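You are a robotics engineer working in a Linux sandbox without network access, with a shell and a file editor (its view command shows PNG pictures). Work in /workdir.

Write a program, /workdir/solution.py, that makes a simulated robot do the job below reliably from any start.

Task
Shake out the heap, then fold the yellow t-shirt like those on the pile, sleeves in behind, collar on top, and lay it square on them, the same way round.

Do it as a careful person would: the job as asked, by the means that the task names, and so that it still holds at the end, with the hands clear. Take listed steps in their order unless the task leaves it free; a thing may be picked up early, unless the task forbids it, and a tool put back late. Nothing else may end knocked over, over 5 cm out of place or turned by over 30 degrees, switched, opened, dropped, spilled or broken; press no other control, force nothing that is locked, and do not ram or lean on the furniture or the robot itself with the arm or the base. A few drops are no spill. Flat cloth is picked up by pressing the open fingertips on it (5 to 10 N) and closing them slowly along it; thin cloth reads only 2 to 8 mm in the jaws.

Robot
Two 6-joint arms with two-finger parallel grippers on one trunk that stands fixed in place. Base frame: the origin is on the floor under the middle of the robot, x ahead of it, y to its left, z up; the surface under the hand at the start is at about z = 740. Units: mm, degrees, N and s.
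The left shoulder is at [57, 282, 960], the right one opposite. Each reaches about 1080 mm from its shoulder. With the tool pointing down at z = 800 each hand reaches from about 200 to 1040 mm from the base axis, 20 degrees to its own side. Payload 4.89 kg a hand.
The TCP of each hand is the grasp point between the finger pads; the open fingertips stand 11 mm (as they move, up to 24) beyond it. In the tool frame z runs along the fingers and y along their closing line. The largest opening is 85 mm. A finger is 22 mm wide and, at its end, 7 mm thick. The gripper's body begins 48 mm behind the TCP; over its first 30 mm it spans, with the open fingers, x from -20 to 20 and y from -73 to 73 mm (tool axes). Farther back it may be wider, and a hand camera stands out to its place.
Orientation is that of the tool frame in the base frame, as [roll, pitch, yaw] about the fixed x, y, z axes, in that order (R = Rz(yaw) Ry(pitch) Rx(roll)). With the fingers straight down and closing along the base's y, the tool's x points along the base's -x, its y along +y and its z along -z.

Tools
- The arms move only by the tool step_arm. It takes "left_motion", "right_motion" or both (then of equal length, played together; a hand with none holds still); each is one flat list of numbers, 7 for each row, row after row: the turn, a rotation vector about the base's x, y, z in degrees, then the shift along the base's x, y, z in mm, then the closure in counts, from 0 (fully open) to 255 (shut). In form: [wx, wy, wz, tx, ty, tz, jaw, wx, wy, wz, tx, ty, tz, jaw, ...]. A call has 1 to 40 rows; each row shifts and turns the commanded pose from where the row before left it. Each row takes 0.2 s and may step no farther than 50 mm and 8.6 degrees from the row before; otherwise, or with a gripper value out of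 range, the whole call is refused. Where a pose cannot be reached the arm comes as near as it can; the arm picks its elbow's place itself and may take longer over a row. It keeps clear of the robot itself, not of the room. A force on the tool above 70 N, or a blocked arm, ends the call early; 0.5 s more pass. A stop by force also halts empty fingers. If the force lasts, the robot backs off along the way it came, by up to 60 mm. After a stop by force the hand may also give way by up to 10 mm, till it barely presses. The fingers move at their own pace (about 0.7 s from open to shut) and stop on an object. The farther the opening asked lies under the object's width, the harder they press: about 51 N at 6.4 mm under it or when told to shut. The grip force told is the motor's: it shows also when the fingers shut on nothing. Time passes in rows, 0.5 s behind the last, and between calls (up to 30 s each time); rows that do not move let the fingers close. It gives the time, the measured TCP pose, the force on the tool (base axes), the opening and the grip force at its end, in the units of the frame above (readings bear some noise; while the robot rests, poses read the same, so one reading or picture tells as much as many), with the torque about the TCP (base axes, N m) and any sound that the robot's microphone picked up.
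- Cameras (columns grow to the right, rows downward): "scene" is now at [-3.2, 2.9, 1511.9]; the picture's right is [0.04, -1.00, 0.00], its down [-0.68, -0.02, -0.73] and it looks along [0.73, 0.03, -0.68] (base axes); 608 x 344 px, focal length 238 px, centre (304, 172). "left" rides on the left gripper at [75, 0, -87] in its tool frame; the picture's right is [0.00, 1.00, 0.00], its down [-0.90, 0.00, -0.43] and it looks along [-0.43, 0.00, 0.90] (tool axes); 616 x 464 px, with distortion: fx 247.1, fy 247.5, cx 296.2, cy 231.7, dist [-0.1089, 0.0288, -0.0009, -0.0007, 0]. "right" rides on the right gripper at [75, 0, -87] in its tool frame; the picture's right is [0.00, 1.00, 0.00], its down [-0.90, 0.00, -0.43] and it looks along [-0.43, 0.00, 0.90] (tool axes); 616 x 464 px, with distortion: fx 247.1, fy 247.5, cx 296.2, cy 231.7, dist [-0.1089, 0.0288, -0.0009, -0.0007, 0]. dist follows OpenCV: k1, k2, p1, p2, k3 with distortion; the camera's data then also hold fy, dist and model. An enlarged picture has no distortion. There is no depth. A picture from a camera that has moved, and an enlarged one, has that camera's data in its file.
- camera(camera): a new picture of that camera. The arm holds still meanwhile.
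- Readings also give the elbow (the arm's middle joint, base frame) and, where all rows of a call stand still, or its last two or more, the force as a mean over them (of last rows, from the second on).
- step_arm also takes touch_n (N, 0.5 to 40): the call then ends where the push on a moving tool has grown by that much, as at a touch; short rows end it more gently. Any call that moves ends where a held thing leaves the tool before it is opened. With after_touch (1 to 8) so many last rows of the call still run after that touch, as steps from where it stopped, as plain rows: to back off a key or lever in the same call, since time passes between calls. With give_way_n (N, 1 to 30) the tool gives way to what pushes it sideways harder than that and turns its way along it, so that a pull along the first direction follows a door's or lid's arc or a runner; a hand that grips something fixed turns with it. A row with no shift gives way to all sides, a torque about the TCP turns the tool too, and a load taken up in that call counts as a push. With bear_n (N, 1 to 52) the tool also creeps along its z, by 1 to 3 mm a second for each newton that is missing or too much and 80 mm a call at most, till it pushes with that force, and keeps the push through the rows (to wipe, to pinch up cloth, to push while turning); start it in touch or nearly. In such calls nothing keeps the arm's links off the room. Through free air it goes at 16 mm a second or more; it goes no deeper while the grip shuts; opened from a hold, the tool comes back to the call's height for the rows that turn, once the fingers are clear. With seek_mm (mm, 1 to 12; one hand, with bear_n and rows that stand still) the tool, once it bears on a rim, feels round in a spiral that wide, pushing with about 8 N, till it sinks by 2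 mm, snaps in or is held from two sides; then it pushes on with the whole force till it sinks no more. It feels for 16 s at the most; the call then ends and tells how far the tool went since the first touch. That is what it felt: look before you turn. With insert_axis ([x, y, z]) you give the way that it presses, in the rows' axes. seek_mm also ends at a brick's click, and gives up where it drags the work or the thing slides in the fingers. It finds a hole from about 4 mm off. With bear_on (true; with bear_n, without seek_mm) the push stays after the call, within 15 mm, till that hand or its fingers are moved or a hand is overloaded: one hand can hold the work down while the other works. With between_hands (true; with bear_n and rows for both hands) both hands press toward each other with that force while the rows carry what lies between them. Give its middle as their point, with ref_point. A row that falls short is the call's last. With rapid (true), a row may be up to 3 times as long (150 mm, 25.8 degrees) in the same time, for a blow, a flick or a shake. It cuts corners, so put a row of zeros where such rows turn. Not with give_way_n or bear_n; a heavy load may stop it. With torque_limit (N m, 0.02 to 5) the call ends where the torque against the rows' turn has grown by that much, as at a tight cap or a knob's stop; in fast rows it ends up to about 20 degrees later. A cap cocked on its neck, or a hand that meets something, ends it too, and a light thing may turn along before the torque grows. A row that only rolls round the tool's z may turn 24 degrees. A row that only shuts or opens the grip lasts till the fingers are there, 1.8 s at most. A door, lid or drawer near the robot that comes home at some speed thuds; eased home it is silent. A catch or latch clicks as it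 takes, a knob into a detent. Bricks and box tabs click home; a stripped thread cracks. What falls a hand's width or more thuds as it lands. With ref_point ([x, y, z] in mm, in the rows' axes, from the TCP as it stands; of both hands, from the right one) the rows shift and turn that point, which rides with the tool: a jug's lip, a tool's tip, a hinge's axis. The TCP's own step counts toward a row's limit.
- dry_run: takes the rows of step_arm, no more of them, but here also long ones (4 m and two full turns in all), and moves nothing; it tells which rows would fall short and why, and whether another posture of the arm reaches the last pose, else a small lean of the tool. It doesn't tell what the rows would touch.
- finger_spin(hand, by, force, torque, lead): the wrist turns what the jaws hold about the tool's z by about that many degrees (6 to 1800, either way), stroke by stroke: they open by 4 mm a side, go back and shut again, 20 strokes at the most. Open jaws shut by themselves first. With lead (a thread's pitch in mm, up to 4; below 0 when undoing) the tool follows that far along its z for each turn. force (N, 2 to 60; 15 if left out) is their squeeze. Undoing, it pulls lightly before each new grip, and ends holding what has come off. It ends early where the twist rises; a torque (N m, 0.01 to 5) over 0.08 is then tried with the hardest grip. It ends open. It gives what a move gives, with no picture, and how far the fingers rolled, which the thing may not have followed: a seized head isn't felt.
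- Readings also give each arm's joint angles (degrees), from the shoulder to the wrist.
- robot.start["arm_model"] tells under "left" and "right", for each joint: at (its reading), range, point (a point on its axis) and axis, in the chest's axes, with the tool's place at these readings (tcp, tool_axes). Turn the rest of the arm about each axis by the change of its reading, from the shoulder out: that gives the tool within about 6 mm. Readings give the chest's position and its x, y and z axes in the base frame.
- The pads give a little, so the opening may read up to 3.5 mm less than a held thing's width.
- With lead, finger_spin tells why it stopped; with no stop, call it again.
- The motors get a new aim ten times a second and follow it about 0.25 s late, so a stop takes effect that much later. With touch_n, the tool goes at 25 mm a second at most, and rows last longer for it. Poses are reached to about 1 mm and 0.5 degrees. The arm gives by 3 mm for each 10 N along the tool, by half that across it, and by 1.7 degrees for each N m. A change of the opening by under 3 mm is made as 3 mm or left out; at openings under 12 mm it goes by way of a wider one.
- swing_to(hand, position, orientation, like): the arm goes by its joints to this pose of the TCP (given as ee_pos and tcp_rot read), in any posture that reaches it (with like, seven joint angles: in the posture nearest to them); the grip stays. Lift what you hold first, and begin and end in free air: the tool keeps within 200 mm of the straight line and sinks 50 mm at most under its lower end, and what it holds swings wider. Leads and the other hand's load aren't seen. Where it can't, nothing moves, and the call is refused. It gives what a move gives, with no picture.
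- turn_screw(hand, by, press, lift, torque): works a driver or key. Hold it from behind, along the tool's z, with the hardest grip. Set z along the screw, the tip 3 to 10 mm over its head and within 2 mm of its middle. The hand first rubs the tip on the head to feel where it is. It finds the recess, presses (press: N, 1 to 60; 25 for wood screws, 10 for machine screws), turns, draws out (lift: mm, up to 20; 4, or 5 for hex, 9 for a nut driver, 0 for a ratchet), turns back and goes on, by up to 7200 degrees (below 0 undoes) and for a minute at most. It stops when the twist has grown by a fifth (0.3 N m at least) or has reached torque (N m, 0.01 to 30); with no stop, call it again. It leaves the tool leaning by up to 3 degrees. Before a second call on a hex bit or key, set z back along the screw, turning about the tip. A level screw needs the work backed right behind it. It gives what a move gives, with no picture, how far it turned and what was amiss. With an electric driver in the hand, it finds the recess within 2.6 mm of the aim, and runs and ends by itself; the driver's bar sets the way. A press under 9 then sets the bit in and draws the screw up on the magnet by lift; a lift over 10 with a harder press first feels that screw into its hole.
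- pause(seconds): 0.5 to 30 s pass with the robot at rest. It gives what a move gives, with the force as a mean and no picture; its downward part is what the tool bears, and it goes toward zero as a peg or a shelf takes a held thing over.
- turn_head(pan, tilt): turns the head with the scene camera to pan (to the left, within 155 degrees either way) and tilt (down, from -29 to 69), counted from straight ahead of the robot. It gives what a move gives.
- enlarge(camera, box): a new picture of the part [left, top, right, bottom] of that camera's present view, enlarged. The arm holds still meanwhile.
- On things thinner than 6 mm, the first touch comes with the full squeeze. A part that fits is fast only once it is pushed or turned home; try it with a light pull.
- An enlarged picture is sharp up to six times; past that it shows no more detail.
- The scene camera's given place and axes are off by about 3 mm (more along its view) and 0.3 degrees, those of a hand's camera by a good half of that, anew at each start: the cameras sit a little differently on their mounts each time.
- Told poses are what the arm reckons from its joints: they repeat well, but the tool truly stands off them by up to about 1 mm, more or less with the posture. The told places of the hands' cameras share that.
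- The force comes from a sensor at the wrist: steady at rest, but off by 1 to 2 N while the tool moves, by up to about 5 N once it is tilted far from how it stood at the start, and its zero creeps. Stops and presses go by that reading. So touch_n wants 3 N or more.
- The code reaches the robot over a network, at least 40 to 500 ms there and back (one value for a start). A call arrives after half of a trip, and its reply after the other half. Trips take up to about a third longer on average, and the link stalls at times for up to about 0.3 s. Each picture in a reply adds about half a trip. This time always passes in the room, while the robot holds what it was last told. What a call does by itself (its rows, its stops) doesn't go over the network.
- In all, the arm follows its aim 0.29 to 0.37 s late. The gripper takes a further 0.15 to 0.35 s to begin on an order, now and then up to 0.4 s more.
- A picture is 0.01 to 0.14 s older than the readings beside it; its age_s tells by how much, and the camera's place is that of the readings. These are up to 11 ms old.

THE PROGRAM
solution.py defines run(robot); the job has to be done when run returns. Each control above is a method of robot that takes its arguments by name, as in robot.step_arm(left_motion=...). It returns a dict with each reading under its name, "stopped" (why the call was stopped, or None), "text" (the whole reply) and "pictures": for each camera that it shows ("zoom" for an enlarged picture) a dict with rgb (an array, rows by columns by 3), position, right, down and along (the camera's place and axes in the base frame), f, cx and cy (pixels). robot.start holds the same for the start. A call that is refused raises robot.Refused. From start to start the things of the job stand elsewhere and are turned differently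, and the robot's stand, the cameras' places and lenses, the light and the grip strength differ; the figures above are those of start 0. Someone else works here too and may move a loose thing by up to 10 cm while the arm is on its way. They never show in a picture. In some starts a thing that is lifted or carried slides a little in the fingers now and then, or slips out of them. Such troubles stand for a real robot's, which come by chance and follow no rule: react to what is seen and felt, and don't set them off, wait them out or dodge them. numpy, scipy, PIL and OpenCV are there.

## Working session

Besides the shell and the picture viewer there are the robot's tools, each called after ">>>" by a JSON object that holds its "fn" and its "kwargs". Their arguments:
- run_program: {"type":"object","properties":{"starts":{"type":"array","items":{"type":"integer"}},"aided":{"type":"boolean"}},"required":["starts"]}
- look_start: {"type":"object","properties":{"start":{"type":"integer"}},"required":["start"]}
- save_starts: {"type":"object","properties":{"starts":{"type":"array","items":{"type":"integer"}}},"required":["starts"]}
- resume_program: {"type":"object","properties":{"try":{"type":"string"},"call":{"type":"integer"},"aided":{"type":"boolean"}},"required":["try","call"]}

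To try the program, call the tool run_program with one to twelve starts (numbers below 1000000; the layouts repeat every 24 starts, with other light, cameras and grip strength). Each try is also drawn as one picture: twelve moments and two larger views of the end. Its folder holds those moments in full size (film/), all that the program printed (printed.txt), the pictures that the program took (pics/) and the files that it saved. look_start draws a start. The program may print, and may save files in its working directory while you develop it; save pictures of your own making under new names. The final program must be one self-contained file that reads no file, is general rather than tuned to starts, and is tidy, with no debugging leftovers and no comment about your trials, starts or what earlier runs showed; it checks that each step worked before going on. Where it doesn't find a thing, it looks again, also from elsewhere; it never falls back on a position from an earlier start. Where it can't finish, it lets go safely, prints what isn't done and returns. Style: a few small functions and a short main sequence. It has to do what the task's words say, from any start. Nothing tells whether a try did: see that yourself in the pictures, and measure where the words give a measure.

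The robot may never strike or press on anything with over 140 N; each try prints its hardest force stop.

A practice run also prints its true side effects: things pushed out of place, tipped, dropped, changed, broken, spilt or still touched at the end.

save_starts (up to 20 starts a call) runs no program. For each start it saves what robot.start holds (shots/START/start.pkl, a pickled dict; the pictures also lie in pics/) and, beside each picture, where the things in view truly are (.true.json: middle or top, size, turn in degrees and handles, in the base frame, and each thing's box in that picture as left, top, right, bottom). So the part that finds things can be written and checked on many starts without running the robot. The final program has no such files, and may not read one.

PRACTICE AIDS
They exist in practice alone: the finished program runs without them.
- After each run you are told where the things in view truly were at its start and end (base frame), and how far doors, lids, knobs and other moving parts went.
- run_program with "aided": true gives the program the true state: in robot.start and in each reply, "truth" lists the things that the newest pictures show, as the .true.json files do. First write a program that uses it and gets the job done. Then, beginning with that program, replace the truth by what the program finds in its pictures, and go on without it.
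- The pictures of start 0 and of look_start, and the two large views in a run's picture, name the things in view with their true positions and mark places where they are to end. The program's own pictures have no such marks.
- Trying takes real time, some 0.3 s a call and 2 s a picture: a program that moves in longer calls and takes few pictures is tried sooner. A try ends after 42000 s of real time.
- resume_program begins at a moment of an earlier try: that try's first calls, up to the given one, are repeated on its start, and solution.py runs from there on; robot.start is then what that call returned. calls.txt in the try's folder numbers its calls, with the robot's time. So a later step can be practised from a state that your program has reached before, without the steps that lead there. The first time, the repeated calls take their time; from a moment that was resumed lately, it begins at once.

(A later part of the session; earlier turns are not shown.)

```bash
            cut = ndimage.maximum_filter1d(~ndimage.binary_erosion(self.seen, iterations=2)[i, j], arm + 1, mode='wrap')
            peaks = (sharp == ndimage.maximum_filter1d(sharp, 2 * arm + 1, mode='wrap')) & (sharp > -0.75) & ~cut
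            found += [(points[k] - 2 * unit(inward[k]), unit(inward[k])) for k in np.flatnonzero(peaks)]
        return found

    def edge(self, point, out, reach=40):
        """Where the cloth ends on the line from the point outward."""
        rays = self.points - point
        band = rays[(np.abs(rays @ left_of(out)) < 8) & (np.abs(rays @ out) < reach)] @ out
        return point + out * np.percentile(band, 98) if len(band) else point

    def shift_to(self, close, spot, most=11):
        """The shift that lays this outline onto a closer view around the spot; None if they do not fit."""
        i, j = np.nonzero((close.yellow | close.wood) & (np.linalg.norm(GRID - spot, axis=2) < 70))
        if len(i) < 500:
            return None
        padded, yellow = np.pad(self.cloth, most), close.yellow[i, j]
        costs = {(di, dj): np.mean(padded[i + most - di, j + most - dj] != yellow) + np.hypot(di, dj) * 0.0012
                 for di in range(-most, most + 1) for dj in range(-most, most + 1)}
        best = min(costs, key=costs.get)
        return vec(*best) * CELL if costs[best] < 0.06 and norm(best) * CELL < 17 else None


class Shape:
    """Frame and measures of an outline, taken from the direction in which it ends most like a rectangle."""

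    def __init__(self, points, around=0, depth=150):
        def fill(angle):
            along = points @ heading(angle)
            end = points[along > along.max() - depth] @ left_of(heading(angle))
            return len(end) * CELL ** 2 / (depth * (np.ptp(end) + CELL))

        angle = max(around + np.arange(-30, 31, 2), key=fill)
        self.points, self.fill, self.axis = points, fill(angle), heading(angle)
        for _ in range(2):
            stations = (points @ self.axis).max() - np.linspace(25, depth, 8)
            slope = np.polyfit(stations, [np.mean(self.sides(at - 4, at + 4)) for at in stations], 1)[0]
            self.axis = heading(angle_of(self.axis) + np.clip(np.degrees(slope), -3, 3))
        along = points @ self.axis
        self.left = left_of(self.axis)
        self.near, self.far = along.min(), np.percentile(along[along > along.max() - depth], 98) + depth * 0.02
        sides = self.sides(self.far - depth, self.far - 20)
        self.length, self.width, self.middle = self.far - self.near, np.ptp(sides) / 0.98, np.mean(sides)
        self.span = np.ptp(self.sides(self.near, self.far))

    def sides(self, start, end):
        """How far the outline reaches to the right and to the left between two stations of the axis."""
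        along = self.points @ self.axis
        band = self.points[(along > start) & (along < end)] @ left_of(self.axis)
        return np.percentile(band, [1, 99]) if len(band) else vec(0, 0)

    def at(self, along, aside, middle=None):
        return self.axis * along + self.left * (aside + (self.middle if middle is None else middle))

    def fits(self, **limits):
        return self.fill > 0.85 and all(low < getattr(self, name) < high for name, (low, high) in limits.items())


class Pile:
    """The top shirt of the pile; its axis points to the collar, where the outline is notched."""

    def __init__(self, picture, height=40, error=(0, 0)):
        points = GRID[main_patch(View(picture, height - 3, error).green & (GRID[..., 0] < 1120))]
        if len(points) * CELL ** 2 < 20000:
            raise Trouble('the pile is not in view')
        centre, size, angle = cv2.minAreaRect(points.astype(np.float32))
        self.centre, self.height, self.length, self.width = vec(*centre), height, max(size), min(size)
        axis = heading(angle + (90 if size[1] > size[0] else 0))
        axis *= np.sign(axis[0])
        far, near = (np.sum(sign * (points - centre) @ axis > self.length / 2 - 22) for sign in (1, -1))
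        self.axis = -axis if near < 0.8 * far else axis
        self.lane = max(0, self.centre[1] + 325)  # the y along which the shirt is folded, clear of the pile


def find(bot, what):
    """Apply `what` to a picture of the whole table; where it fails, turn the head and look again."""
    for pan in (-20, 20, 0):
        with suppress(Trouble):
            return what(bot.enlarge((340, -680), (1040, 520)))
        bot.turn_head(pan)
    return what(bot.enlarge((200, -750), (1150, 750)))


def shirt_box(picture):
    points = View(picture).points
    if len(points) * CELL ** 2 < 12000:
        raise Trouble('the shirt is not in view')
    return points.min(0) - 70, points.max(0) + 70


def look(bot):
    """An enlarged view of the shirt."""
    return View(bot.enlarge(*find(bot, shirt_box)), error=bot.scene_error)


def from_above(bot, pile):
    bot.move({'right': aim(pile.centre + vec(0, 30), 300, 90, (0, 0))}, step=RAPID)
    return bot.picture('right')


def measure_pile(bot):
    """Feel the pile's height with the right hand, then take its pose from above."""
    pile = find(bot, Pile)
    bot.move({'right': aim(pile.centre, 200, 90, (0, 0), 0)}, {'right': aim(z=85)}, step=RAPID)
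    bot.move({'right': aim(z=5)}, step=5, touch_n=3)
    height = bot.aims['right'][2] + 1
    bot.move({'right': aim(z=height + 60)}, step=RAPID)
    pile = Pile(from_above(bot, pile), height)
    bot.move({'right': parked('right')}, step=RAPID)
    if pile.axis[0] < 0.5:
        raise Trouble('the pile lies turned too far for the hands to lay the shirt on it')
    return pile


# ---------------------------------------------------------------- handling cloth
# A spot is a point on the cloth's edge and the direction into the cloth; spots come in dicts by hand.

def hover(bot, spots, yaws, gap):
    """Bring the hands over their spots, the farther one higher so that the arms may cross."""
    def over(hand, edge, inward):
        yaw = yaws[hand] + (angle_of(inward) - yaws[hand]) % 180 - 90
        return aim(edge + inward * 6, np.interp(edge[0], (500, 800), (85, 130)), yaw, (0, 0), gap)

    bot.move({hand: over(hand, *spot) for hand, spot in spots.items()}, step=RAPID)


def check_unmoved(bot, view):
    now = View(bot.enlarge(view.points.min(0) - 70, view.points.max(0) + 70), error=bot.scene_error)
    if np.sum((now.yellow != view.yellow) & (now.yellow | now.wood)) > 0.15 * view.cloth.sum():
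        raise Trouble('the shirt has moved')


def refine(bot, view, spots):
    """The spots as the cameras of the hands over them place them."""
    shifts = {hand: view.shift_to(View(bot.picture(hand)), edge) for hand, (edge, _) in spots.items()}
    shifts = {hand: shift for hand, shift in shifts.items() if shift is not None}
    if len(shifts) < len(spots):
        check_unmoved(bot, view)
    mean = np.mean(list(shifts.values()) or [vec(0, 0)], 0)
    bot.scene_error = bot.scene_error + mean
    return {hand: (edge + shifts.get(hand, mean), inward) for hand, (edge, inward) in spots.items()}


def pinch(bot, spots, deep, outside=10, height=2, tilt=0):
    """Press the open jaws down astride the edge and close them toward the inner finger.

    On a thick stack, a tilt keeps the outer finger low enough to gather the bottom layer.
    """
    def jaws(gap, z):
        lean = tilt * (1.8 - 0.8 * gap / opening)
        z += (gap / 2 + 4) * np.sin(np.radians(lean)) + np.sqrt(57 ** 2 - (gap / 2 - 5) ** 2) - 57
        return {hand: aim(edge + inward * (deep - gap / 2), z, yaws[hand], inward * lean, gap)
                for hand, (edge, inward) in spots.items()}

    opening = deep + outside
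    yaws = {hand: bot.aims[hand][3] + (angle_of(inward) - bot.aims[hand][3]) % 180 - 90
            for hand, (_, inward) in spots.items()}
    gaps = [opening] * 3 + [*np.linspace(opening, 14, int(opening / 9)), 0]
    bot.move(jaws(opening, height + 30), jaws(opening, height))
    bot.move(*[jaws(gap, height) for gap in gaps], bear_n=8 if tilt else 7)
    if any(bot.gap(hand) < 0.6 for hand in spots):
        raise Trouble('a hand came up empty')


def take_edges(bot, view, spots, yaws, deep, outside=10, **how):
    hover(bot, spots, yaws, deep + outside)
    pinch(bot, refine(bot, view, spots), deep, outside, **how)


def take_corner(bot, view, hand, score, deep):
    """Pinch the corner of the outline that scores highest."""
    if not view.corners():
        raise Trouble('the shirt shows no corner')
    tip, inward = max(view.corners(), key=lambda corner: score(corner[0]))
    hover(bot, {hand: (tip, inward)}, {hand: -25 * SIDE[hand]}, deep + 10)
    alike = [corner for corner in View(bot.picture(hand)).corners() if norm(corner[0] - tip) < 24 and corner[1] @ inward > 0.7]
    if not alike:
        check_unmoved(bot, view)
    pinch(bot, {hand: min(alike or [(tip, inward)], key=lambda corner: norm(corner[0] - tip))}, deep)


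def fold_over(bot, shifts, arch, height, lean_back, splay=0):
    """Carry the held edge over in an arch, each hand by its shift, the fingers turning to face the fold."""
    starts = {hand: bot.xy(hand) for hand in shifts}
    legs = []
    for part in np.arange(1, 9) / 8:
        way = (1 - np.cos(np.pi * part)) / 4 + part / 2
        rise = arch * np.sqrt(max(0, way * (1 - way)))
        legs.append({hand: aim(starts[hand] + shift * way, 2 + rise * norm(shift) + height * min(1, 3 * part),
                               lean=-(unit(shift) * lean_back + vec(0, SIDE[hand] * splay)) * part)
                     for hand, shift in shifts.items()})
    bot.move(*legs)


def release(bot, hands=HANDS, gap=24, stroke=None):
    """Open the jaws and park the hands: they draw back, or first stroke the held flap flat."""
    def way_out(hand):
        x, y, z, _, *lean, _ = bot.aims[hand]
        fingers = finger_axis(reachable_lean(hand, bot.aims[hand]))
        z += 0.35 * gap * norm(fingers[:2])
        if stroke is None:
            xy, top = vec(x, y) - 35 * fingers[:2], z - 35 * fingers[2]
            clear = [aim(xy, top, lean=vec(*lean) * 0.85), aim(xy, top + 50, lean=vec(*lean) * 0.5)]
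        else:
            xy = vec(x, y) + 38 * stroke
            clear = [aim(xy, z + 2), aim(xy, z + 70)]
        aside = aim((np.clip(xy[0], 430, 760), xy[1] + 110 * SIDE[hand]), max(190, z), lean=(0, 0))
        return [aim(z=z, gap=gap), *clear, aside, parked(hand)]

    legs = [dict(zip(hands, aims)) for aims in zip(*map(way_out, hands))]
    bot.move(legs[0])
    bot.move(*legs[1:], step=RAPID)


def let_go(bot):
    """Lower whatever is held, open the jaws and park the hands, if need be one at a time."""
    holding = [hand for hand in HANDS if bot.aims[hand][6] == 0 and bot.gap(hand) > 0.6]
    if holding:
        with suppress(Trouble):
            bot.move({hand: aim(z=min(70, bot.aims[hand][2])) for hand in holding})
    with suppress(Trouble):
        return release(bot, gap=40)
    for hand in HANDS + HANDS[:1]:
        with suppress(Trouble):
            bot.move({hand: aim(z=200, lean=(0, 0))}, {hand: parked(hand)})


# ---------------------------------------------------------------- the steps

def shake_out(bot, view, shape, pile):
    """Draw the heap out by one corner, take the corner farthest from it, shake, and lay the shirt down."""
    def both(x, z):
        return abreast(vec(x, pile.lane), half, z)

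    take_corner(bot, view, 'left', lambda tip: tip @ heading(115), 20)
    grip = bot.xy('left')
    end = np.clip(grip + 330 * unit(grip - view.points.mean(0) + vec(25, 0)), (420, -100), (850, 520))
    bot.move({'left': aim(z=40)}, {'left': aim(grip + (end - grip) * 0.36, 55)}, {'left': aim(end, 35)})
    take_corner(bot, look(bot), 'right', lambda tip: norm(tip - end), 26)
    half = max(bot.span() / 2, 215)
    bot.move({hand: aim(z=60) for hand in HANDS}, both(620, 450))
    half = 300
    bot.move(both(620, 450), step=10, touch_n=3)
    half = bot.span() / 2 - 8
    bot.move(both(620, 450), *[both(720, 500), both(620, 430)] * 2, both(620, 430), step=149)
    bot.move(both(850, 400), both(460, 45), both(425, 14), step=60)
    release(bot)


def spread(bot, view, shape, pile):
    """Lift the hem until the sleeves hang free, and lay the shirt out to its full length."""
    def both(x, z, lean_back=0):
        return abreast(vec(x, pile.lane), half, z, lean_back=lean_back)

    corners = {hand: shape.at(shape.far, SIDE[hand] * (shape.width / 2 - 16)) for hand in HANDS}
    take_edges(bot, view, {hand: (view.edge(corner, shape.axis, 25), -shape.axis) for hand, corner in corners.items()},
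               CROSSWISE, 22)
    half, length = bot.span() / 2 + 3, shape.length - 22
    near = max(390, np.mean([bot.xy(hand)[0] for hand in HANDS]) - length)
    bot.move(both(near + 0.85 * length, 0.35 * length), both(near + 0.45 * length, 0.8 * length),
             both(near - 30, length + 12))
    bot.move(both(near + 0.4 * length, 0.85 * (length + 12)), both(780, 45, 40), both(800, 11, 50))
    release(bot)


def fold_side(bot, view, shape, pile, side):
    """Fold one side in by its hem corner and its sleeve, to leave the pile's width."""
    half, out = pile.width / 2 + 3, side * shape.left
    middle = shape.middle if side > 0 else shape.middle + shape.width / 2 - half
    top = view.points[view.points @ shape.axis < shape.near + shape.length / 2]
    cuff = top[top @ out > (top @ out).max() - 14].mean(0)
    edges = (view.edge(shape.at(shape.far - 22, side * 155, middle), out), view.edge(cuff, out))
    spots = {hand: (edge, -out) for hand, edge in zip(HANDS[::side], edges)}
    take_edges(bot, view, spots, dict.fromkeys(HANDS, 0), 22)
    fold_over(bot, {hand: -2 * out * (edge @ out - side * middle - half - 20) for hand, (edge, _) in spots.items()},
              arch=0.7, height=10 if side > 0 else 13, lean_back=50)
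    release(bot)


def fold_left(bot, view, shape, pile):
    fold_side(bot, view, shape, pile, 1)


def fold_right(bot, view, shape, pile):
    fold_side(bot, view, shape, pile, -1)


def fold_hem(bot, view, shape, pile):
    """Lay the hem on the collar."""
    spots = {hand: (view.edge(shape.at(shape.far, SIDE[hand] * 64), shape.axis), -shape.axis) for hand in HANDS}
    take_edges(bot, view, spots, CROSSWISE, 26, height=4.5)
    half, middle = bot.span() / 2 + 1, np.mean(shape.sides(shape.near + 40, shape.near + 90))
    fold_over(bot, {hand: shape.at(shape.near + HEM_SHORT + 22, SIDE[hand] * half, middle) - bot.xy(hand) for hand in HANDS},
              arch=0.6, height=16, lean_back=45, splay=5)
    release(bot, gap=28)


def shortfall(goal, half, pile):
    """How far before the goal the hands must stop for the left one to reach."""
    def lean(back):
        tip = goal + left_of(pile.axis) * half - pile.axis * back
        return norm(reachable_lean('left', vec(*tip, pile.height + 14, 0, 0, 0, 0)))

    if lean(0) <= LEAN_AT_PILE:
        return 0
    return next((back for back in range(80, 160, 5) if lean(back) <= LEAN_SHORT), 160)


def turn_onto_pile(bot, view, shape, pile):
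    """Take all layers at the collar, let the packet hang, and lay it down away from the robot."""
    pile, axis, deep = measure_pile(bot), shape.axis, HEM_SHORT + 24
    middle = np.mean(shape.sides(shape.near + 30, shape.near + 70))
    take_edges(bot, view, {hand: (shape.at(shape.near, SIDE[hand] * 62, middle), axis) for hand in HANDS},
               CROSSWISE, deep, outside=3, tilt=10)
    grip, half, hang = (bot.xy('left') + bot.xy('right')) / 2, bot.span() / 2 + 2, shape.length - deep - 8

    def lifted(forward, up, lean_back=0):
        return abreast(grip + axis * forward * hang, half, up * hang, axis, lean_back)

    bot.move(lifted(0.04, 0.2), lifted(0.2, 0.5))
    below = View(bot.enlarge(grip - 130, grip + 130), error=bot.scene_error)
    if np.sum(below.points @ axis < grip @ axis - 5) * CELL ** 2 > 500:
        bot.move(lifted(0.04, 0.2, -25), lifted(0, 0.1, -40))
        raise Trouble('a layer stayed on the table')

    goal = pile.centre + pile.axis * (hang - deep) / 2
    short = shortfall(goal, half, pile)
    clear, floor = hang + pile.height + 30, 0 if short else pile.height

    def laid(back, z, lean_back=0):
        return abreast(goal - pile.axis * (short + back), half, z, pile.axis, lean_back)

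    bot.move(lifted(0.6, 0.9), lifted(0.8, clear / hang), laid(hang + 35, clear))
    bot.move(laid(hang - 15, floor + 0.9 * hang), laid(35, pile.height + 45, 45), laid(0, pile.height + 16, 45))
    release(bot, gap=28, stroke=pile.axis)
    return pile


def draw_home(bot, pile):
    """Where the packet lies short of the pile's far edge, draw it there by the middle of its collar."""
    for tries_left in (2, 1, 0):
        view = View(from_above(bot, pile), pile.height + 8)
        if not len(view.points):
            raise Trouble('the shirt is not on the pile')
        shape = Shape(view.points, angle_of(pile.axis), depth=100)
        collar = view.edge(shape.at(shape.far, 0), pile.axis)
        miss = pile.centre + pile.axis * (pile.length / 2 - 3) - collar
        if miss @ pile.axis < 20 or not tries_left:
            return view
        spots = {'right': (collar, -pile.axis)}
        hover(bot, spots, CROSSWISE, PULL_DEEP + 6)
        pinch(bot, spots, PULL_DEEP, outside=6, height=pile.height + 4, tilt=4)
        grip = bot.xy('right')
        bot.move({'right': aim(grip + miss * 0.2, pile.height + 16)},
                 {'right': aim(grip + miss, lean=-45 * pile.axis)}, step=20)
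        release(bot, ['right'], 28, pile.axis)


def check_square(view, pile):
    """The shirt's edges have to lie within 25 mm of the pile's."""
    for direction, size in ((pile.axis, pile.length), (left_of(pile.axis), pile.width)):
        ends = np.percentile((view.points - pile.centre) @ direction, [0.2, 99.8])
        if np.abs(ends - vec(-size, size) / 2).max() > 25:
            raise Trouble('the shirt lies on the pile, but not square on it')


# Each step, with the measures that the shirt must have for it to begin.
STEPS = (
    (shake_out, None),
    (spread, dict(length=(270, 480), width=(295, 345), span=(330, 540))),
    (fold_left, dict(length=(410, 480), width=(295, 345), span=(420, 540))),
    (fold_right, dict(length=(410, 480), width=(220, 285), span=(280, 390))),
    (fold_hem, dict(length=(410, 480), width=(160, 220), span=(160, 240))),
    (turn_onto_pile, dict(length=(190, 280), width=(160, 220), span=(160, 240))),
)


def fold_and_lay(bot):
    """Work through the steps. Where a look shows that one failed, go back to the last one that fits the shirt."""
    pile, stage = find(bot, Pile), 0
    for _ in range(len(STEPS) + 8):
        view = look(bot)
        shape = Shape(view.points)
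        while stage and not shape.fits(**STEPS[stage][1]):
            stage -= 1
        step = STEPS[stage][0]
        try:
            covered_pile = step(bot, view, shape, pile)
        except Trouble as trouble:
            print(f'{step.__name__}: {trouble}')
            let_go(bot)
            continue
        if covered_pile:
            return covered_pile
        stage += 1
    raise Trouble(f'the shirt is not folded and on the pile; the last step tried was {step.__name__}')


def run(robot):
    bot = Bot(robot)
    try:
        bot.move({hand: parked(hand) for hand in HANDS}, step=RAPID)
        pile = fold_and_lay(bot)
        view = draw_home(bot, pile)
        bot.move({'right': parked('right')}, step=RAPID)
        check_square(view, pile)
        print('The shirt lies folded on the pile.')
    except (Trouble, robot.Refused) as trouble:
        let_go(bot)
        print(f'Not done: {trouble}.')
E
cat > dev/wrap.py <<'E'


# ================= development wrapper =================
import sys, time
_LOG = open('log.txt', 'w'); _W0 = time.time()
def log(*a): print(*a, file=_LOG, flush=True)
def _r(v): return np.round(v).astype(int).tolist()
def _truth(rep, tag):
    for t in rep.get('truth') or []:
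        if 'yellow' in t['name']:
            log('  TRUTH', tag, 'ABCD', _r(t['own_corners']), 'N', _r(t['neck']), 'c', _r(t['centre']), 'open', t['lies_open'], 'top', t['top_z'], 'corners', _r(t['corners']))
        elif 'green' in t['name'] and tag == 'from_above': log('  PILE', t['centre'], t['yaw'])
_move = Bot.move
def _logged_move(self, *legs, **kw):
    rows, aims = self.rows(legs, kw.get('step', 49)); tag = sys._getframe(1).f_code.co_name
    try: _move(self, *legs, **kw)
    finally:
        s = self.state; txt = f"{tag}[{max(map(len, rows.values()))}] t={s['time']} w={time.time()-_W0:.0f}"
        for h in aims:
            m = self.measured(h)
            txt += f" | {h[0]} {_r(aims[h])} lean{_r(m[4:6])} d{(m[:3]-aims[h][:3]).round(1).tolist()} F{s[h+'_wrist_force']} gap {s[h+'_finger_gap']} gf {s[h+'_gripper_force']}"
        log(txt + (f"  !! {s['stopped']}" if s['stopped'] else ''))
Bot.move = _logged_move
class _Spy:
    def __init__(s, robot): s._r = robot
    def __getattr__(s, k): return getattr(s._r, k)
    def enlarge(s, **kw):
        rep = s._r.enlarge(**kw); f = sys._getframe(2).f_code.co_name
        if f != 'find': _truth(rep, f)
        return rep
    def camera(s, **kw):
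        rep = s._r.camera(**kw); f = sys._getframe(2).f_code.co_name
        if f == 'from_above': _truth(rep, f)
        return rep
def _after(cls, name, text):
    old = getattr(cls, name)
    def new(self, *a, **k):
        out = old(self, *a, **k); log('  ', text(self, out)); return out
    setattr(cls, name, new)
_after(Shape, '__init__', lambda s, o: f'SHAPE ang {angle_of(s.axis):.1f} near {s.near:.0f} far {s.far:.0f} mid {s.middle:.0f} length {s.length:.0f} width {s.width:.0f} span {s.span:.0f} fill {s.fill:.2f}')
_after(Pile, '__init__', lambda s, o: f'pile {s.centre.round(1)} ang {angle_of(s.axis):.1f} {s.length:.0f}x{s.width:.0f} h {s.height:.1f}')
_after(View, 'shift_to', lambda s, o: f'shift {o}')
_run = run
def run(robot):
    extra = before(robot)
    _run(_Spy(robot)) if extra is None else extra(_Spy(robot))
def before(robot): pass
E
cat > dev/mock2.py <<'E'
"""Kinematic stand-in with drawn pictures of a shirt that follows the main line."""
import sys, os, json, pickle, importlib, numpy as np, cv2
sys.path[:0]=['/workdir','/workdir/dev']; os.chdir('/tmp')
from mock import Mock, Refused
from kin import ik
from top import load
import solution as S
from solution import vec, heading, left_of
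def parts(h,p,R):
    m,j,k=ik(h,p,R)
    if k is None: return {}
    n=k['n']; E,W1,W=k['E'],k['W1'],k['W']
    return dict(fore=(E-n*10,W1+n*124), w1=(W1+n*124,W1), w2=(W1,W), tool=(W,p-48*k['z']))
def seg(a,b):
    t=np.linspace(0,1,15)[:,None]; P=a[0]+(a[1]-a[0])*t; Q=b[0]+(b[1]-b[0])*t
    return np.linalg.norm(P[:,None]-Q[None],axis=2).min()
def outline(f,origin,angle):
    v=S.View(load(f)); c=max(cv2.findContours(v.cloth.astype(np.uint8),cv2.RETR_EXTERNAL,cv2.CHAIN_APPROX_NONE)[0],key=len)
    p=S.GRID[c[::2,0,1],c[::2,0,0]]-origin; a=heading(angle); return np.c_[p@a,p@left_of(a)]
R8='/workdir/runs/011_start8/pics/%03d_zoom.png'
SH=dict(heap=outline(R8%3,(688,54),94),dragged=outline(R8%11,(666,494),91),laid=outline(R8%25,(415,114),0),flat=outline(R8%38,(785,114),0),side=outline(R8%50,(785,114),0),strip=outline(R8%61,(785,114),0))
rect=lambda x0,x1,w: np.array([[x0,-w],[x1,-w],[x1,w],[x0,w]],float)
class M(Mock):
    def __init__(s,start):
        super().__init__(start); T=json.load(open(f'/workdir/shots/{start}/pics/000_scene.true.json'))['things']; t=T[0]
        g=([t for t in T if 'green' in t['name']] or [dict(centre=[700,-230 if start==0 else -370],yaw=-90)])[0]
        s.pc,s.pa=vec(*g['centre'][:2]),g['yaw']+90; c=vec(*t['centre'][:2]); s.da=S.angle_of(vec(*t['own_corners'][3][:2])-c)
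        s.cloth=(SH['heap'],c,s.da,3); s.stage=0; s.held=False; s.tight={}; s.low={}
    def tip(s,h): p,R=s.P[h]; return (p+R.apply([0,0,24]))
    def moved(s):
        L,R=parts('left',*s.P['left']),parts('right',*s.P['right'])
        d=min((round(seg(L[a],R[b])),a,b) for a in L for b in R)
        if d[0]<118: s.tight[s.calls]=min(d,s.tight.get(s.calls,d))
        held=[h for h in s.P if s.gap[h]<1 and not(s.stage==5 and s.gap['left']>1)]; mid=(s.tip('left')+s.tip('right'))[:2]/2
        if s.stage==0 and held==['left']: s.cloth=(SH['dragged'],s.tip('left')[:2],s.da,3)
        if s.stage==5 and held: s.cloth=(rect(0,150,93),mid+vec(20,0),0,3)
        if s.held and not held:
            s.stage+=1
            if s.stage==1: s.cloth=(SH['laid'],mid,0,3)
            if s.stage==2: s.o=mid
            if s.stage in(2,3,4): s.cloth=(SH[{2:'flat',3:'side',4:'strip'}[s.stage]],s.o,0,3)
            if s.stage==5: s.cloth=(rect(-42,193,94),mid,0,3)
            if s.stage==6: s.cloth=(rect(-172,37,93),mid,s.pa,49)
            if s.stage==7: s.cloth=(rect(-170,40,93),s.tip('right')[:2],s.pa,49)
        s.held=bool(held)
    def touched(s,i,n): return s.tip('right')[2]<781 if s.stage==5 else np.linalg.norm(s.tip('left')-s.tip('right'))>505
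    def draw(s,pic,w,h):
        im=np.zeros((h,w,3),np.uint8); im[:]=(215,190,150)
        green=np.array([[-108,-88],[90,-88],[108,-50],[92,-30],[92,30],[108,50],[90,88],[-108,88]],float)
        for (p,o,a,z),col in (((green,s.pc,s.pa,38),(40,140,80)),(s.cloth,(210,175,40))):
            q=o+p[:,:1]*heading(a)+p[:,1:]*left_of(heading(a))
            q=np.vstack([np.linspace(q[i-1],q[i],2 if len(q)>20 else 20) for i in range(len(q))])
            q=q[(np.c_[q,np.full(len(q),740+z)]-pic['position'])@pic['along']>40]
            cv2.fillPoly(im,[(S.project(pic,np.c_[q,np.full(len(q),740+z)])*16).astype(np.int32)],col,shift=4)
        pic['rgb']=im; return pic
    def enlarge(s,camera,box):
        assert box[2]>box[0] and box[3]>box[1], box
        p=dict(s.start['pictures']['scene']); k=608/(box[2]-box[0]); p.pop('fy',None); p.pop('dist',None)
        p.update(f=p['f']*k,cx=(p['cx']-box[0])*k,cy=(p['cy']-box[1])*k)
        return dict(pictures={'zoom':s.draw(p,608,int((box[3]-box[1])*k))})
    def camera(s,camera):
        p=dict(s.start['pictures'][camera]); c,R=s.P[camera]
        p.update(position=c+R.apply([75,0,-87]),right=R.apply([0,1,0]),down=R.apply([-0.903,0,-0.43]),along=R.apply([-0.43,0,0.903]))
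        return dict(pictures={camera:s.draw(p,616,464)})
if __name__=='__main__':
    import time
    for st in map(int,sys.argv[1:]):
        m=M(st); t=time.time(); S.log('=====',st); S.run(m); print(st,'t',round(m.t),'calls',m.calls,'cpu',round(time.time()-t),'stage',m.stage,'tight',m.tight,flush=True)
E
cat dev/main.py dev/wrap.py > solution.py; python3 dev/mock2.py 8 22; cut -c1-260 /tmp/log.txt | head -120
```

```text
  REACH call 37 {'left': (15, array([406., 184., 777.]), 620, {'j1': 23, 'sh': 38, 'el': 153, 'j5': 102, 'j6': -73})}
  REACH call 38 {'left': (0, array([406., 184., 783.]), 621, {'j1': 23, 'sh': 36, 'el': 153, 'j5': 102, 'j6': -73})}
  REACH call 39 {'left': (0, array([387., 185., 812.]), 630, {'j1': 23, 'sh': 20, 'el': 154, 'j5': 100, 'j6': -72})}
The shirt lies folded on the pile.
8 t 111 calls 54 cpu 3 stage 6 tight {23: (117, 'fore', 'tool'), 25: (113, 'fore', 'tool')}
  REACH call 37 {'left': (15, array([404., 160., 776.]), 609, {'j1': 26, 'sh': 44, 'el': 151, 'j5': 103, 'j6': -71})}
  REACH call 38 {'left': (0, array([404., 160., 782.]), 611, {'j1': 26, 'sh': 42, 'el': 151, 'j5': 103, 'j6': -71})}
  REACH call 39 {'left': (0, array([383., 162., 810.]), 628, {'j1': 27, 'sh': 26, 'el': 154, 'j5': 102, 'j6': -69})}
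The shirt lies folded on the pile.
22 t 126 calls 61 cpu 3 stage 7 tight {}
===== 8
run[3] t=1.4 w=0 | l [430, 470, 260, 0, 0, 0, 85] lean[0, 0] d[0.0, 0.0, 0.0] F[0.0, 0.0, 0.0] gap 85.0 gf 0.0 | r [430, -470, 260, 0, 0, 0, 85] lean[0, 0] d[0.0, 0.0, 0.0] F[0.0, 0.0, 0.0] gap 85.0 gf 0.0
   pile [ 725.  -216.4] ang -11.0 222x181 h 40.0
   SHAPE ang 16.0 near 579 far 781 mid -129 length 202 width 214 span 207 fill 0.77
hover[4] t=3.0 w=1 | l [678, 176, 112, -4, 0, 0, 30] lean[0, 0] d[-0.0, 0.0, -0.0] F[0.0, 0.0, 0.0] gap 29.999999999999996 gf 0.0
pinch[3] t=4.4 w=1 | l [680, 176, 1, -8, 0, 0, 30] lean[0, 0] d[-0.0, 0.0, -0.0] F[0.0, 0.0, 0.0] gap 29.999999999999996 gf 0.0
pinch[7] t=6.6 w=1 | l [678, 161, 2, -8, 0, 0, 0] lean[0, 0] d[0.1, -0.0, 0.0] F[0.0, 0.0, 0.0] gap 3.0 gf 0.0
shake_out[9] t=9.2 w=1 | l [695, 491, 35, -8, 0, 0, 0] lean[0, 0] d[-0.1, -0.0, 0.0] F[0.0, 0.0, 0.0] gap 3.0 gf 0.0
hover[6] t=11.2 w=1 | r [759, 32, 124, 7, 0, 0, 36] lean[0, 0] d[0.0, -0.0, -0.0] F[0.0, 0.0, 0.0] gap 36.00000000000001 gf 0.0
pinch[3] t=12.6 w=1 | r [761, 35, 0, 13, 0, 0, 36] lean[0, 0] d[-0.0, 0.0, 0.0] F[0.0, 0.0, 0.0] gap 36.00000000000001 gf 0.0
pinch[8] t=15.0 w=1 | r [756, 53, 2, 13, 0, 0, 0] lean[0, 0] d[0.0, 0.0, 0.0] F[0.0, 0.0, 0.0] gap 3.0 gf 0.0
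shake_out[13] t=18.4 w=1 | l [620, 330, 450, -90, 0, 0, 0] lean[0, 0] d[0.0, 0.0, 0.0] F[0.0, 0.0, 0.0] gap 3.0 gf 0.0 | r [620, -112, 450, 90, 0, 0, 0] lean[0, 0] d[0.0, -0.0, 0.0] F[0.0, 0.0, 0.0] gap 3.0 gf 0.0
shake_out[8] t=20.0 w=1 | l [620, 409, 450, -90, 0, 0, 0] lean[0, 0] d[0.0, -39.5, 0.0] F[0.0, 0.0, 0.0] gap 3.0 gf 0.0 | r [620, -191, 450, 90, 0, 0, 0] lean[0, 0] d[0.0, 39.4, 0.0] F[0.0, 0.0, 0.0] gap 3.0 gf 0.0  !! touch
shake_out[6] t=22.0 w=1 | l [620, 361, 430, -90, 0, 0, 0] lean[0, 0] d[0.0, 0.0, 0.0] F[0.0, 0.0, 0.0] gap 3.0 gf 0.0 | r [620, -144, 430, 90, 0, 0, 0] lean[0, 0] d[0.0, 0.0, 0.0] F[0.0, 0.0, 0.0] gap 3.0 gf 0.0
shake_out[14] t=25.6 w=1 | l [425, 361, 14, -90, 0, 0, 0] lean[0, 0] d[0.0, 0.0, 0.0] F[0.0, 0.0, 0.0] gap 3.0 gf 0.0 | r [425, -144, 14, 90, 0, 0, 0] lean[0, 0] d[0.0, 0.0, 0.0] F[0.0, 0.0, 0.0] gap 3.0 gf 0.0
release[1] t=26.6 w=1 | l [425, 361, 14, -90, 0, 0, 24] lean[0, 0] d[0.0, 0.0, 0.0] F[0.0, 0.0, 0.0] gap 24.0 gf 0.0 | r [425, -144, 14, 90, 0, 0, 24] lean[0, 0] d[0.0, 0.0, 0.0] F[0.0, 0.0, 0.0] gap 24.0 gf 0.0
release[8] t=29.0 w=1 | l [430, 470, 260, 0, 0, 0, 24] lean[0, 0] d[0.0, 0.0, 0.0] F[0.0, 0.0, 0.0] gap 24.0 gf 0.0 | r [430, -470, 260, 0, 0, 0, 24] lean[0, 0] d[0.0, 0.0, 0.0] F[0.0, 0.0, 0.0] gap 24.0 gf 0.0
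   SHAPE ang -1.5 near 406 far 735 mid 134 length 329 width 324 span 431 fill 0.97
hover[5] t=30.8 w=1 | l [733, 261, 121, -91, 0, 0, 32] lean[0, 0] d[0.0, -0.0, 0.0] F[0.0, 0.0, 0.0] gap 32.0 gf 0.0 | r [732, -31, 121, 89, 0, 0, 32] lean[0, 0] d[-0.1, -0.1, -0.0] F[0.0, 0.0, 0.0] gap 32.0 gf 0.0
   shift [-2.  0.]
   shift [-2.  0.]
pinch[3] t=32.2 w=1 | l [731, 261, 1, -91, 0, 0, 32] lean[0, 0] d[0.0, -0.0, -0.0] F[0.0, 0.0, 0.0] gap 32.0 gf 0.0 | r [730, -31, 1, 89, 0, 0, 32] lean[0, 0] d[0.0, 0.0, 0.1] F[0.0, 0.0, 0.0] gap 32.0 gf 0.0
pinch[7] t=34.4 w=1 | l [715, 261, 2, -91, 0, 0, 0] lean[0, 0] d[-0.1, -0.0, 0.0] F[0.0, 0.0, 0.0] gap 3.0 gf 0.0 | r [714, -31, 2, 89, 0, 0, 0] lean[0, 0] d[0.0, 0.0, -0.1] F[0.0, 0.0, 0.0] gap 3.0 gf 0.0
spread[11] t=37.4 w=1 | l [378, 258, 319, -90, 0, 0, 0] lean[0, 0] d[0.0, -0.0, -0.0] F[0.0, 0.0, 0.0] gap 3.0 gf 0.0 | r [378, -40, 319, 90, 0, 0, 0] lean[0, 0] d[0.0, -0.0, -0.0] F[0.0, 0.0, 0.0] gap 3.0 gf 0.0
spread[13] t=40.8 w=1 | l [800, 258, 11, -90, -50, 0, 0] lean[-32, -4] d[0.0, -0.0, -0.0] F[0.0, 0.0, 0.0] gap 3.0 gf 0.0 | r [800, -40, 11, 90, -50, 0, 0] lean[-23, 14] d[-0.0, 0.0, 0.0] F[0.0, 0.0, 0.0] gap 3.0 gf 0.0
release[1] t=41.8 w=1 | l [800, 257, 16, -90, -50, 0, 24] lean[-32, -4] d[-0.0, -0.0, 0.1] F[0.0, 0.0, 0.0] gap 24.0 gf 0.0 | r [800, -40, 15, 90, -50, 0, 24] lean[-23, 14] d[-0.0, 0.0, -0.0] F[0.0, 0.0, 0.0] gap 24.0 gf 0.0
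release[8] t=44.2 w=1 | l [430, 470, 260, 0, 0, 0, 24] lean[0, 0] d[0.0, 0.0, 0.0] F[0.0, 0.0, 0.0] gap 24.0 gf 0.0 | r [430, -470, 260, 0, 0, 0, 24] lean[0, 0] d[0.0, 0.0, 0.0] F[0.0, 0.0, 0.0] gap 24.0 gf 0.0
   SHAPE ang -3.1 near 366 far 813 mid 147 length 447 width 322 span 430 fill 0.96
hover[8] t=46.6 w=1 | l [806, 262, 130, -3, 0, 0, 32] lean[0, 0] d[-0.1, 0.0, 0.0] F[0.0, 0.0, 0.0] gap 32.0 gf 0.0 | r [498, 357, 85, -3, 0, 0, 32] lean[0, 0] d[-0.1, -0.0, 0.0] F[0.0, 0.0, 0.0] gap 32.0 gf 0.0
   shift [0. 0.]
   shift [2. 0.]
pinch[4] t=48.2 w=2 | l [806, 262, 1, -3, 0, 0, 32] lean[0, 0] d[0.0, 0.0, -0.0] F[0.0, 0.0, 0.0] gap 32.0 gf 0.0 | r [500, 357, 1, -3, 0, 0, 32] lean[0, 0] d[0.0, -0.0, 0.1] F[0.0, 0.0, 0.0] gap 32.0 gf 0.0
pinch[7] t=50.4 w=2 | l [806, 246, 2, -3, 0, 0, 0] lean[0, 0] d[-0.0, 0.0, 0.0] F[0.0, 0.0, 0.0] gap 3.0 gf 0.0 | r [499, 341, 2, -3, 0, 0, 0] lean[0, 0] d[-0.0, -0.0, -0.1] F[0.0, 0.0, 0.0] gap 3.0 gf 0.0
fold_over[10] t=53.2 w=2 | l [800, 145, 12, -3, 3, 50, 0] lean[3, 50] d[0.0, -0.0, -0.0] F[0.0, 0.0, 0.0] gap 3.0 gf 0.0 | r [486, 84, 12, -3, 3, 50, 0] lean[3, 50] d[-0.0, -0.0, 0.1] F[0.0, 0.0, 0.0] gap 3.0 gf 0.0
release[1] t=54.2 w=2 | l [800, 145, 18, -3, 3, 50, 24] lean[3, 50] d[0.0, 0.0, -0.0] F[0.0, 0.0, 0.0] gap 24.0 gf 0.0 | r [486, 84, 19, -3, 3, 50, 24] lean[3, 50] d[0.0, 0.0, -0.0] F[0.0, 0.0, 0.0] gap 24.0 gf 0.0
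release[8] t=56.6 w=2 | l [430, 470, 260, 0, 0, 0, 24] lean[0, 0] d[0.0, 0.0, 0.0] F[0.0, 0.0, 0.0] gap 24.0 gf 0.0 | r [430, -470, 260, 0, 0, 0, 24] lean[0, 0] d[0.0, 0.0, 0.0] F[0.0, 0.0, 0.0] gap 24.0 gf 0.0
   SHAPE ang -3.2 near 366 far 816 mid 111 length 450 width 250 span 310 fill 0.94
hover[6] t=58.6 w=2 | l [480, -129, 85, -3, 0, 0, 32] lean[0, 0] d[-0.0, 0.0, 0.0] F[0.0, 0.0, 0.0] gap 32.0 gf 0.0 | r [792, -51, 129, -3, 0, 0, 32] lean[0, 0] d[0.0, 0.0, 0.1] F[0.0, 0.0, 0.0] gap 32.0 gf 0.0
   shift [0. 0.]
   shift [2. 0.]
pinch[4] t=60.2 w=2 | l [482, -129, 1, -3, 0, 0, 32] lean[0, 0] d[0.1, 0.0, 0.1] F[0.0, 0.0, 0.0] gap 32.0 gf 0.0 | r [792, -51, 1, -3, 0, 0, 32] lean[0, 0] d[0.0, 0.0, -0.0] F[0.0, 0.0, 0.0] gap 32.0 gf 0.0
pinch[7] t=62.4 w=2 | l [483, -113, 2, -3, 0, 0, 0] lean[0, 0] d[-0.0, 0.0, -0.1] F[0.0, 0.0, 0.0] gap 3.0 gf 0.0 | r [793, -35, 2, -3, 0, 0, 0] lean[0, 0] d[0.0, -0.0, 0.0] F[0.0, 0.0, 0.0] gap 3.0 gf 0.0
fold_over[10] t=65.2 w=2 | l [498, 161, 15, -3, -3, -50, 0] lean[-3, -50] d[-0.0, -0.0, 0.1] F[0.0, 0.0, 0.0] gap 3.0 gf 0.0 | r [798, 50, 15, -3, -3, -50, 0] lean[18, -36] d[0.1, 0.0, -0.1] F[0.0, 0.0, 0.0] gap 3.0 gf 0.0
release[1] t=66.2 w=2 | l [498, 161, 22, -3, -3, -50, 24] lean[-3, -50] d[0.0, 0.0, -0.0] F[0.0, 0.0, 0.0] gap 24.0 gf 0.0 | r [798, 50, 20, -3, -3, -50, 24] lean[18, -36] d[-0.0, 0.0, 0.0] F[0.0, 0.0, 0.0] gap 24.0 gf 0.0
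release[9] t=68.8 w=2 | l [430, 470, 260, 0, 0, 0, 24] lean[0, 0] d[0.0, 0.0, 0.0] F[0.0, 0.0, 0.0] gap 24.0 gf 0.0 | r [430, -470, 260, 0, 0, 0, 24] lean[0, 0] d[0.0, 0.0, 0.0] F[0.0, 0.0, 0.0] gap 24.0 gf 0.0
   SHAPE ang -2.0 near 372 far 823 mid 128 length 451 width 186 span 181 fill 0.94
hover[6] t=70.8 w=2 | l [820, 165, 130, -92, 0, 0, 36] lean[0, 0] d[0.1, -0.0, 0.0] F[0.0, 0.0, 0.0] gap 36.00000000000001 gf 0.0 | r [822, 36, 130, 88, 0, 0, 36] lean[0, 0] d[-0.1, -0.1, 0.0] F[0.0, 0.0, 0.0] gap 36.00000000000001 gf 0.0
   shift [0. 0.]
   shift [0. 0.]
pinch[4] t=72.4 w=2 | l [818, 165, 3, -92, 0, 0, 36] lean[0, 0] d[-0.0, 0.0, 0.0] F[0.0, 0.0, 0.0] gap 36.00000000000001 gf 0.0 | r [820, 36, 3, 88, 0, 0, 36] lean[0, 0] d[0.0, 0.1, 0.0] F[0.0, 0.0, 0.0] gap 36.00000000000001 gf 0.0
pinch[8] t=74.8 w=2 | l [800, 165, 4, -92, 0, 0, 0] lean[0, 0] d[0.0, 0.0, 0.0] F[0.0, 0.0, 0.0] gap 3.0 gf 0.0 | r [802, 37, 4, 88, 0, 0, 0] lean[0, 0] d[0.0, -0.1, 0.0] F[0.0, 0.0, 0.0] gap 3.0 gf 0.0
fold_over[16] t=78.8 w=2 | l [420, 183, 18, -92, 45, -7, 0] lean[37, -2] d[0.0, -0.1, -0.0] F[0.0, 0.0, 0.0] gap 3.0 gf 0.0 | r [416, 53, 18, 88, 45, 3, 0] lean[45, 3] d[0.0, 0.0, -0.0] F[0.0, 0.0, 0.0] gap 3.0 gf 0.0
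release[1] t=79.8 w=2 | l [420, 183, 24, -92, 45, -7, 28] lean[37, -2] d[0.0, 0.0, 0.0] F[0.0, 0.0, 0.0] gap 28.000000000000004 gf 0.0 | r [416, 53, 25, 88, 45, 3, 28] lean[45, 3] d[0.0, 0.0, 0.1] F[0.0, 0.0, 0.0] gap 28.000000000000004 gf 0.0
release[8] t=82.2 w=2 | l [430, 470, 260, 0, 0, 0, 28] lean[0, 0] d[0.0, 0.0, 0.0] F[0.0, 0.0, 0.0] gap 28.000000000000004 gf 0.0 | r [430, -470, 260, 0, 0, 0, 28] lean[0, 0] d[0.0, 0.0, 0.0] F[0.0, 0.0, 0.0] gap 28.000000000000004 gf 0.0
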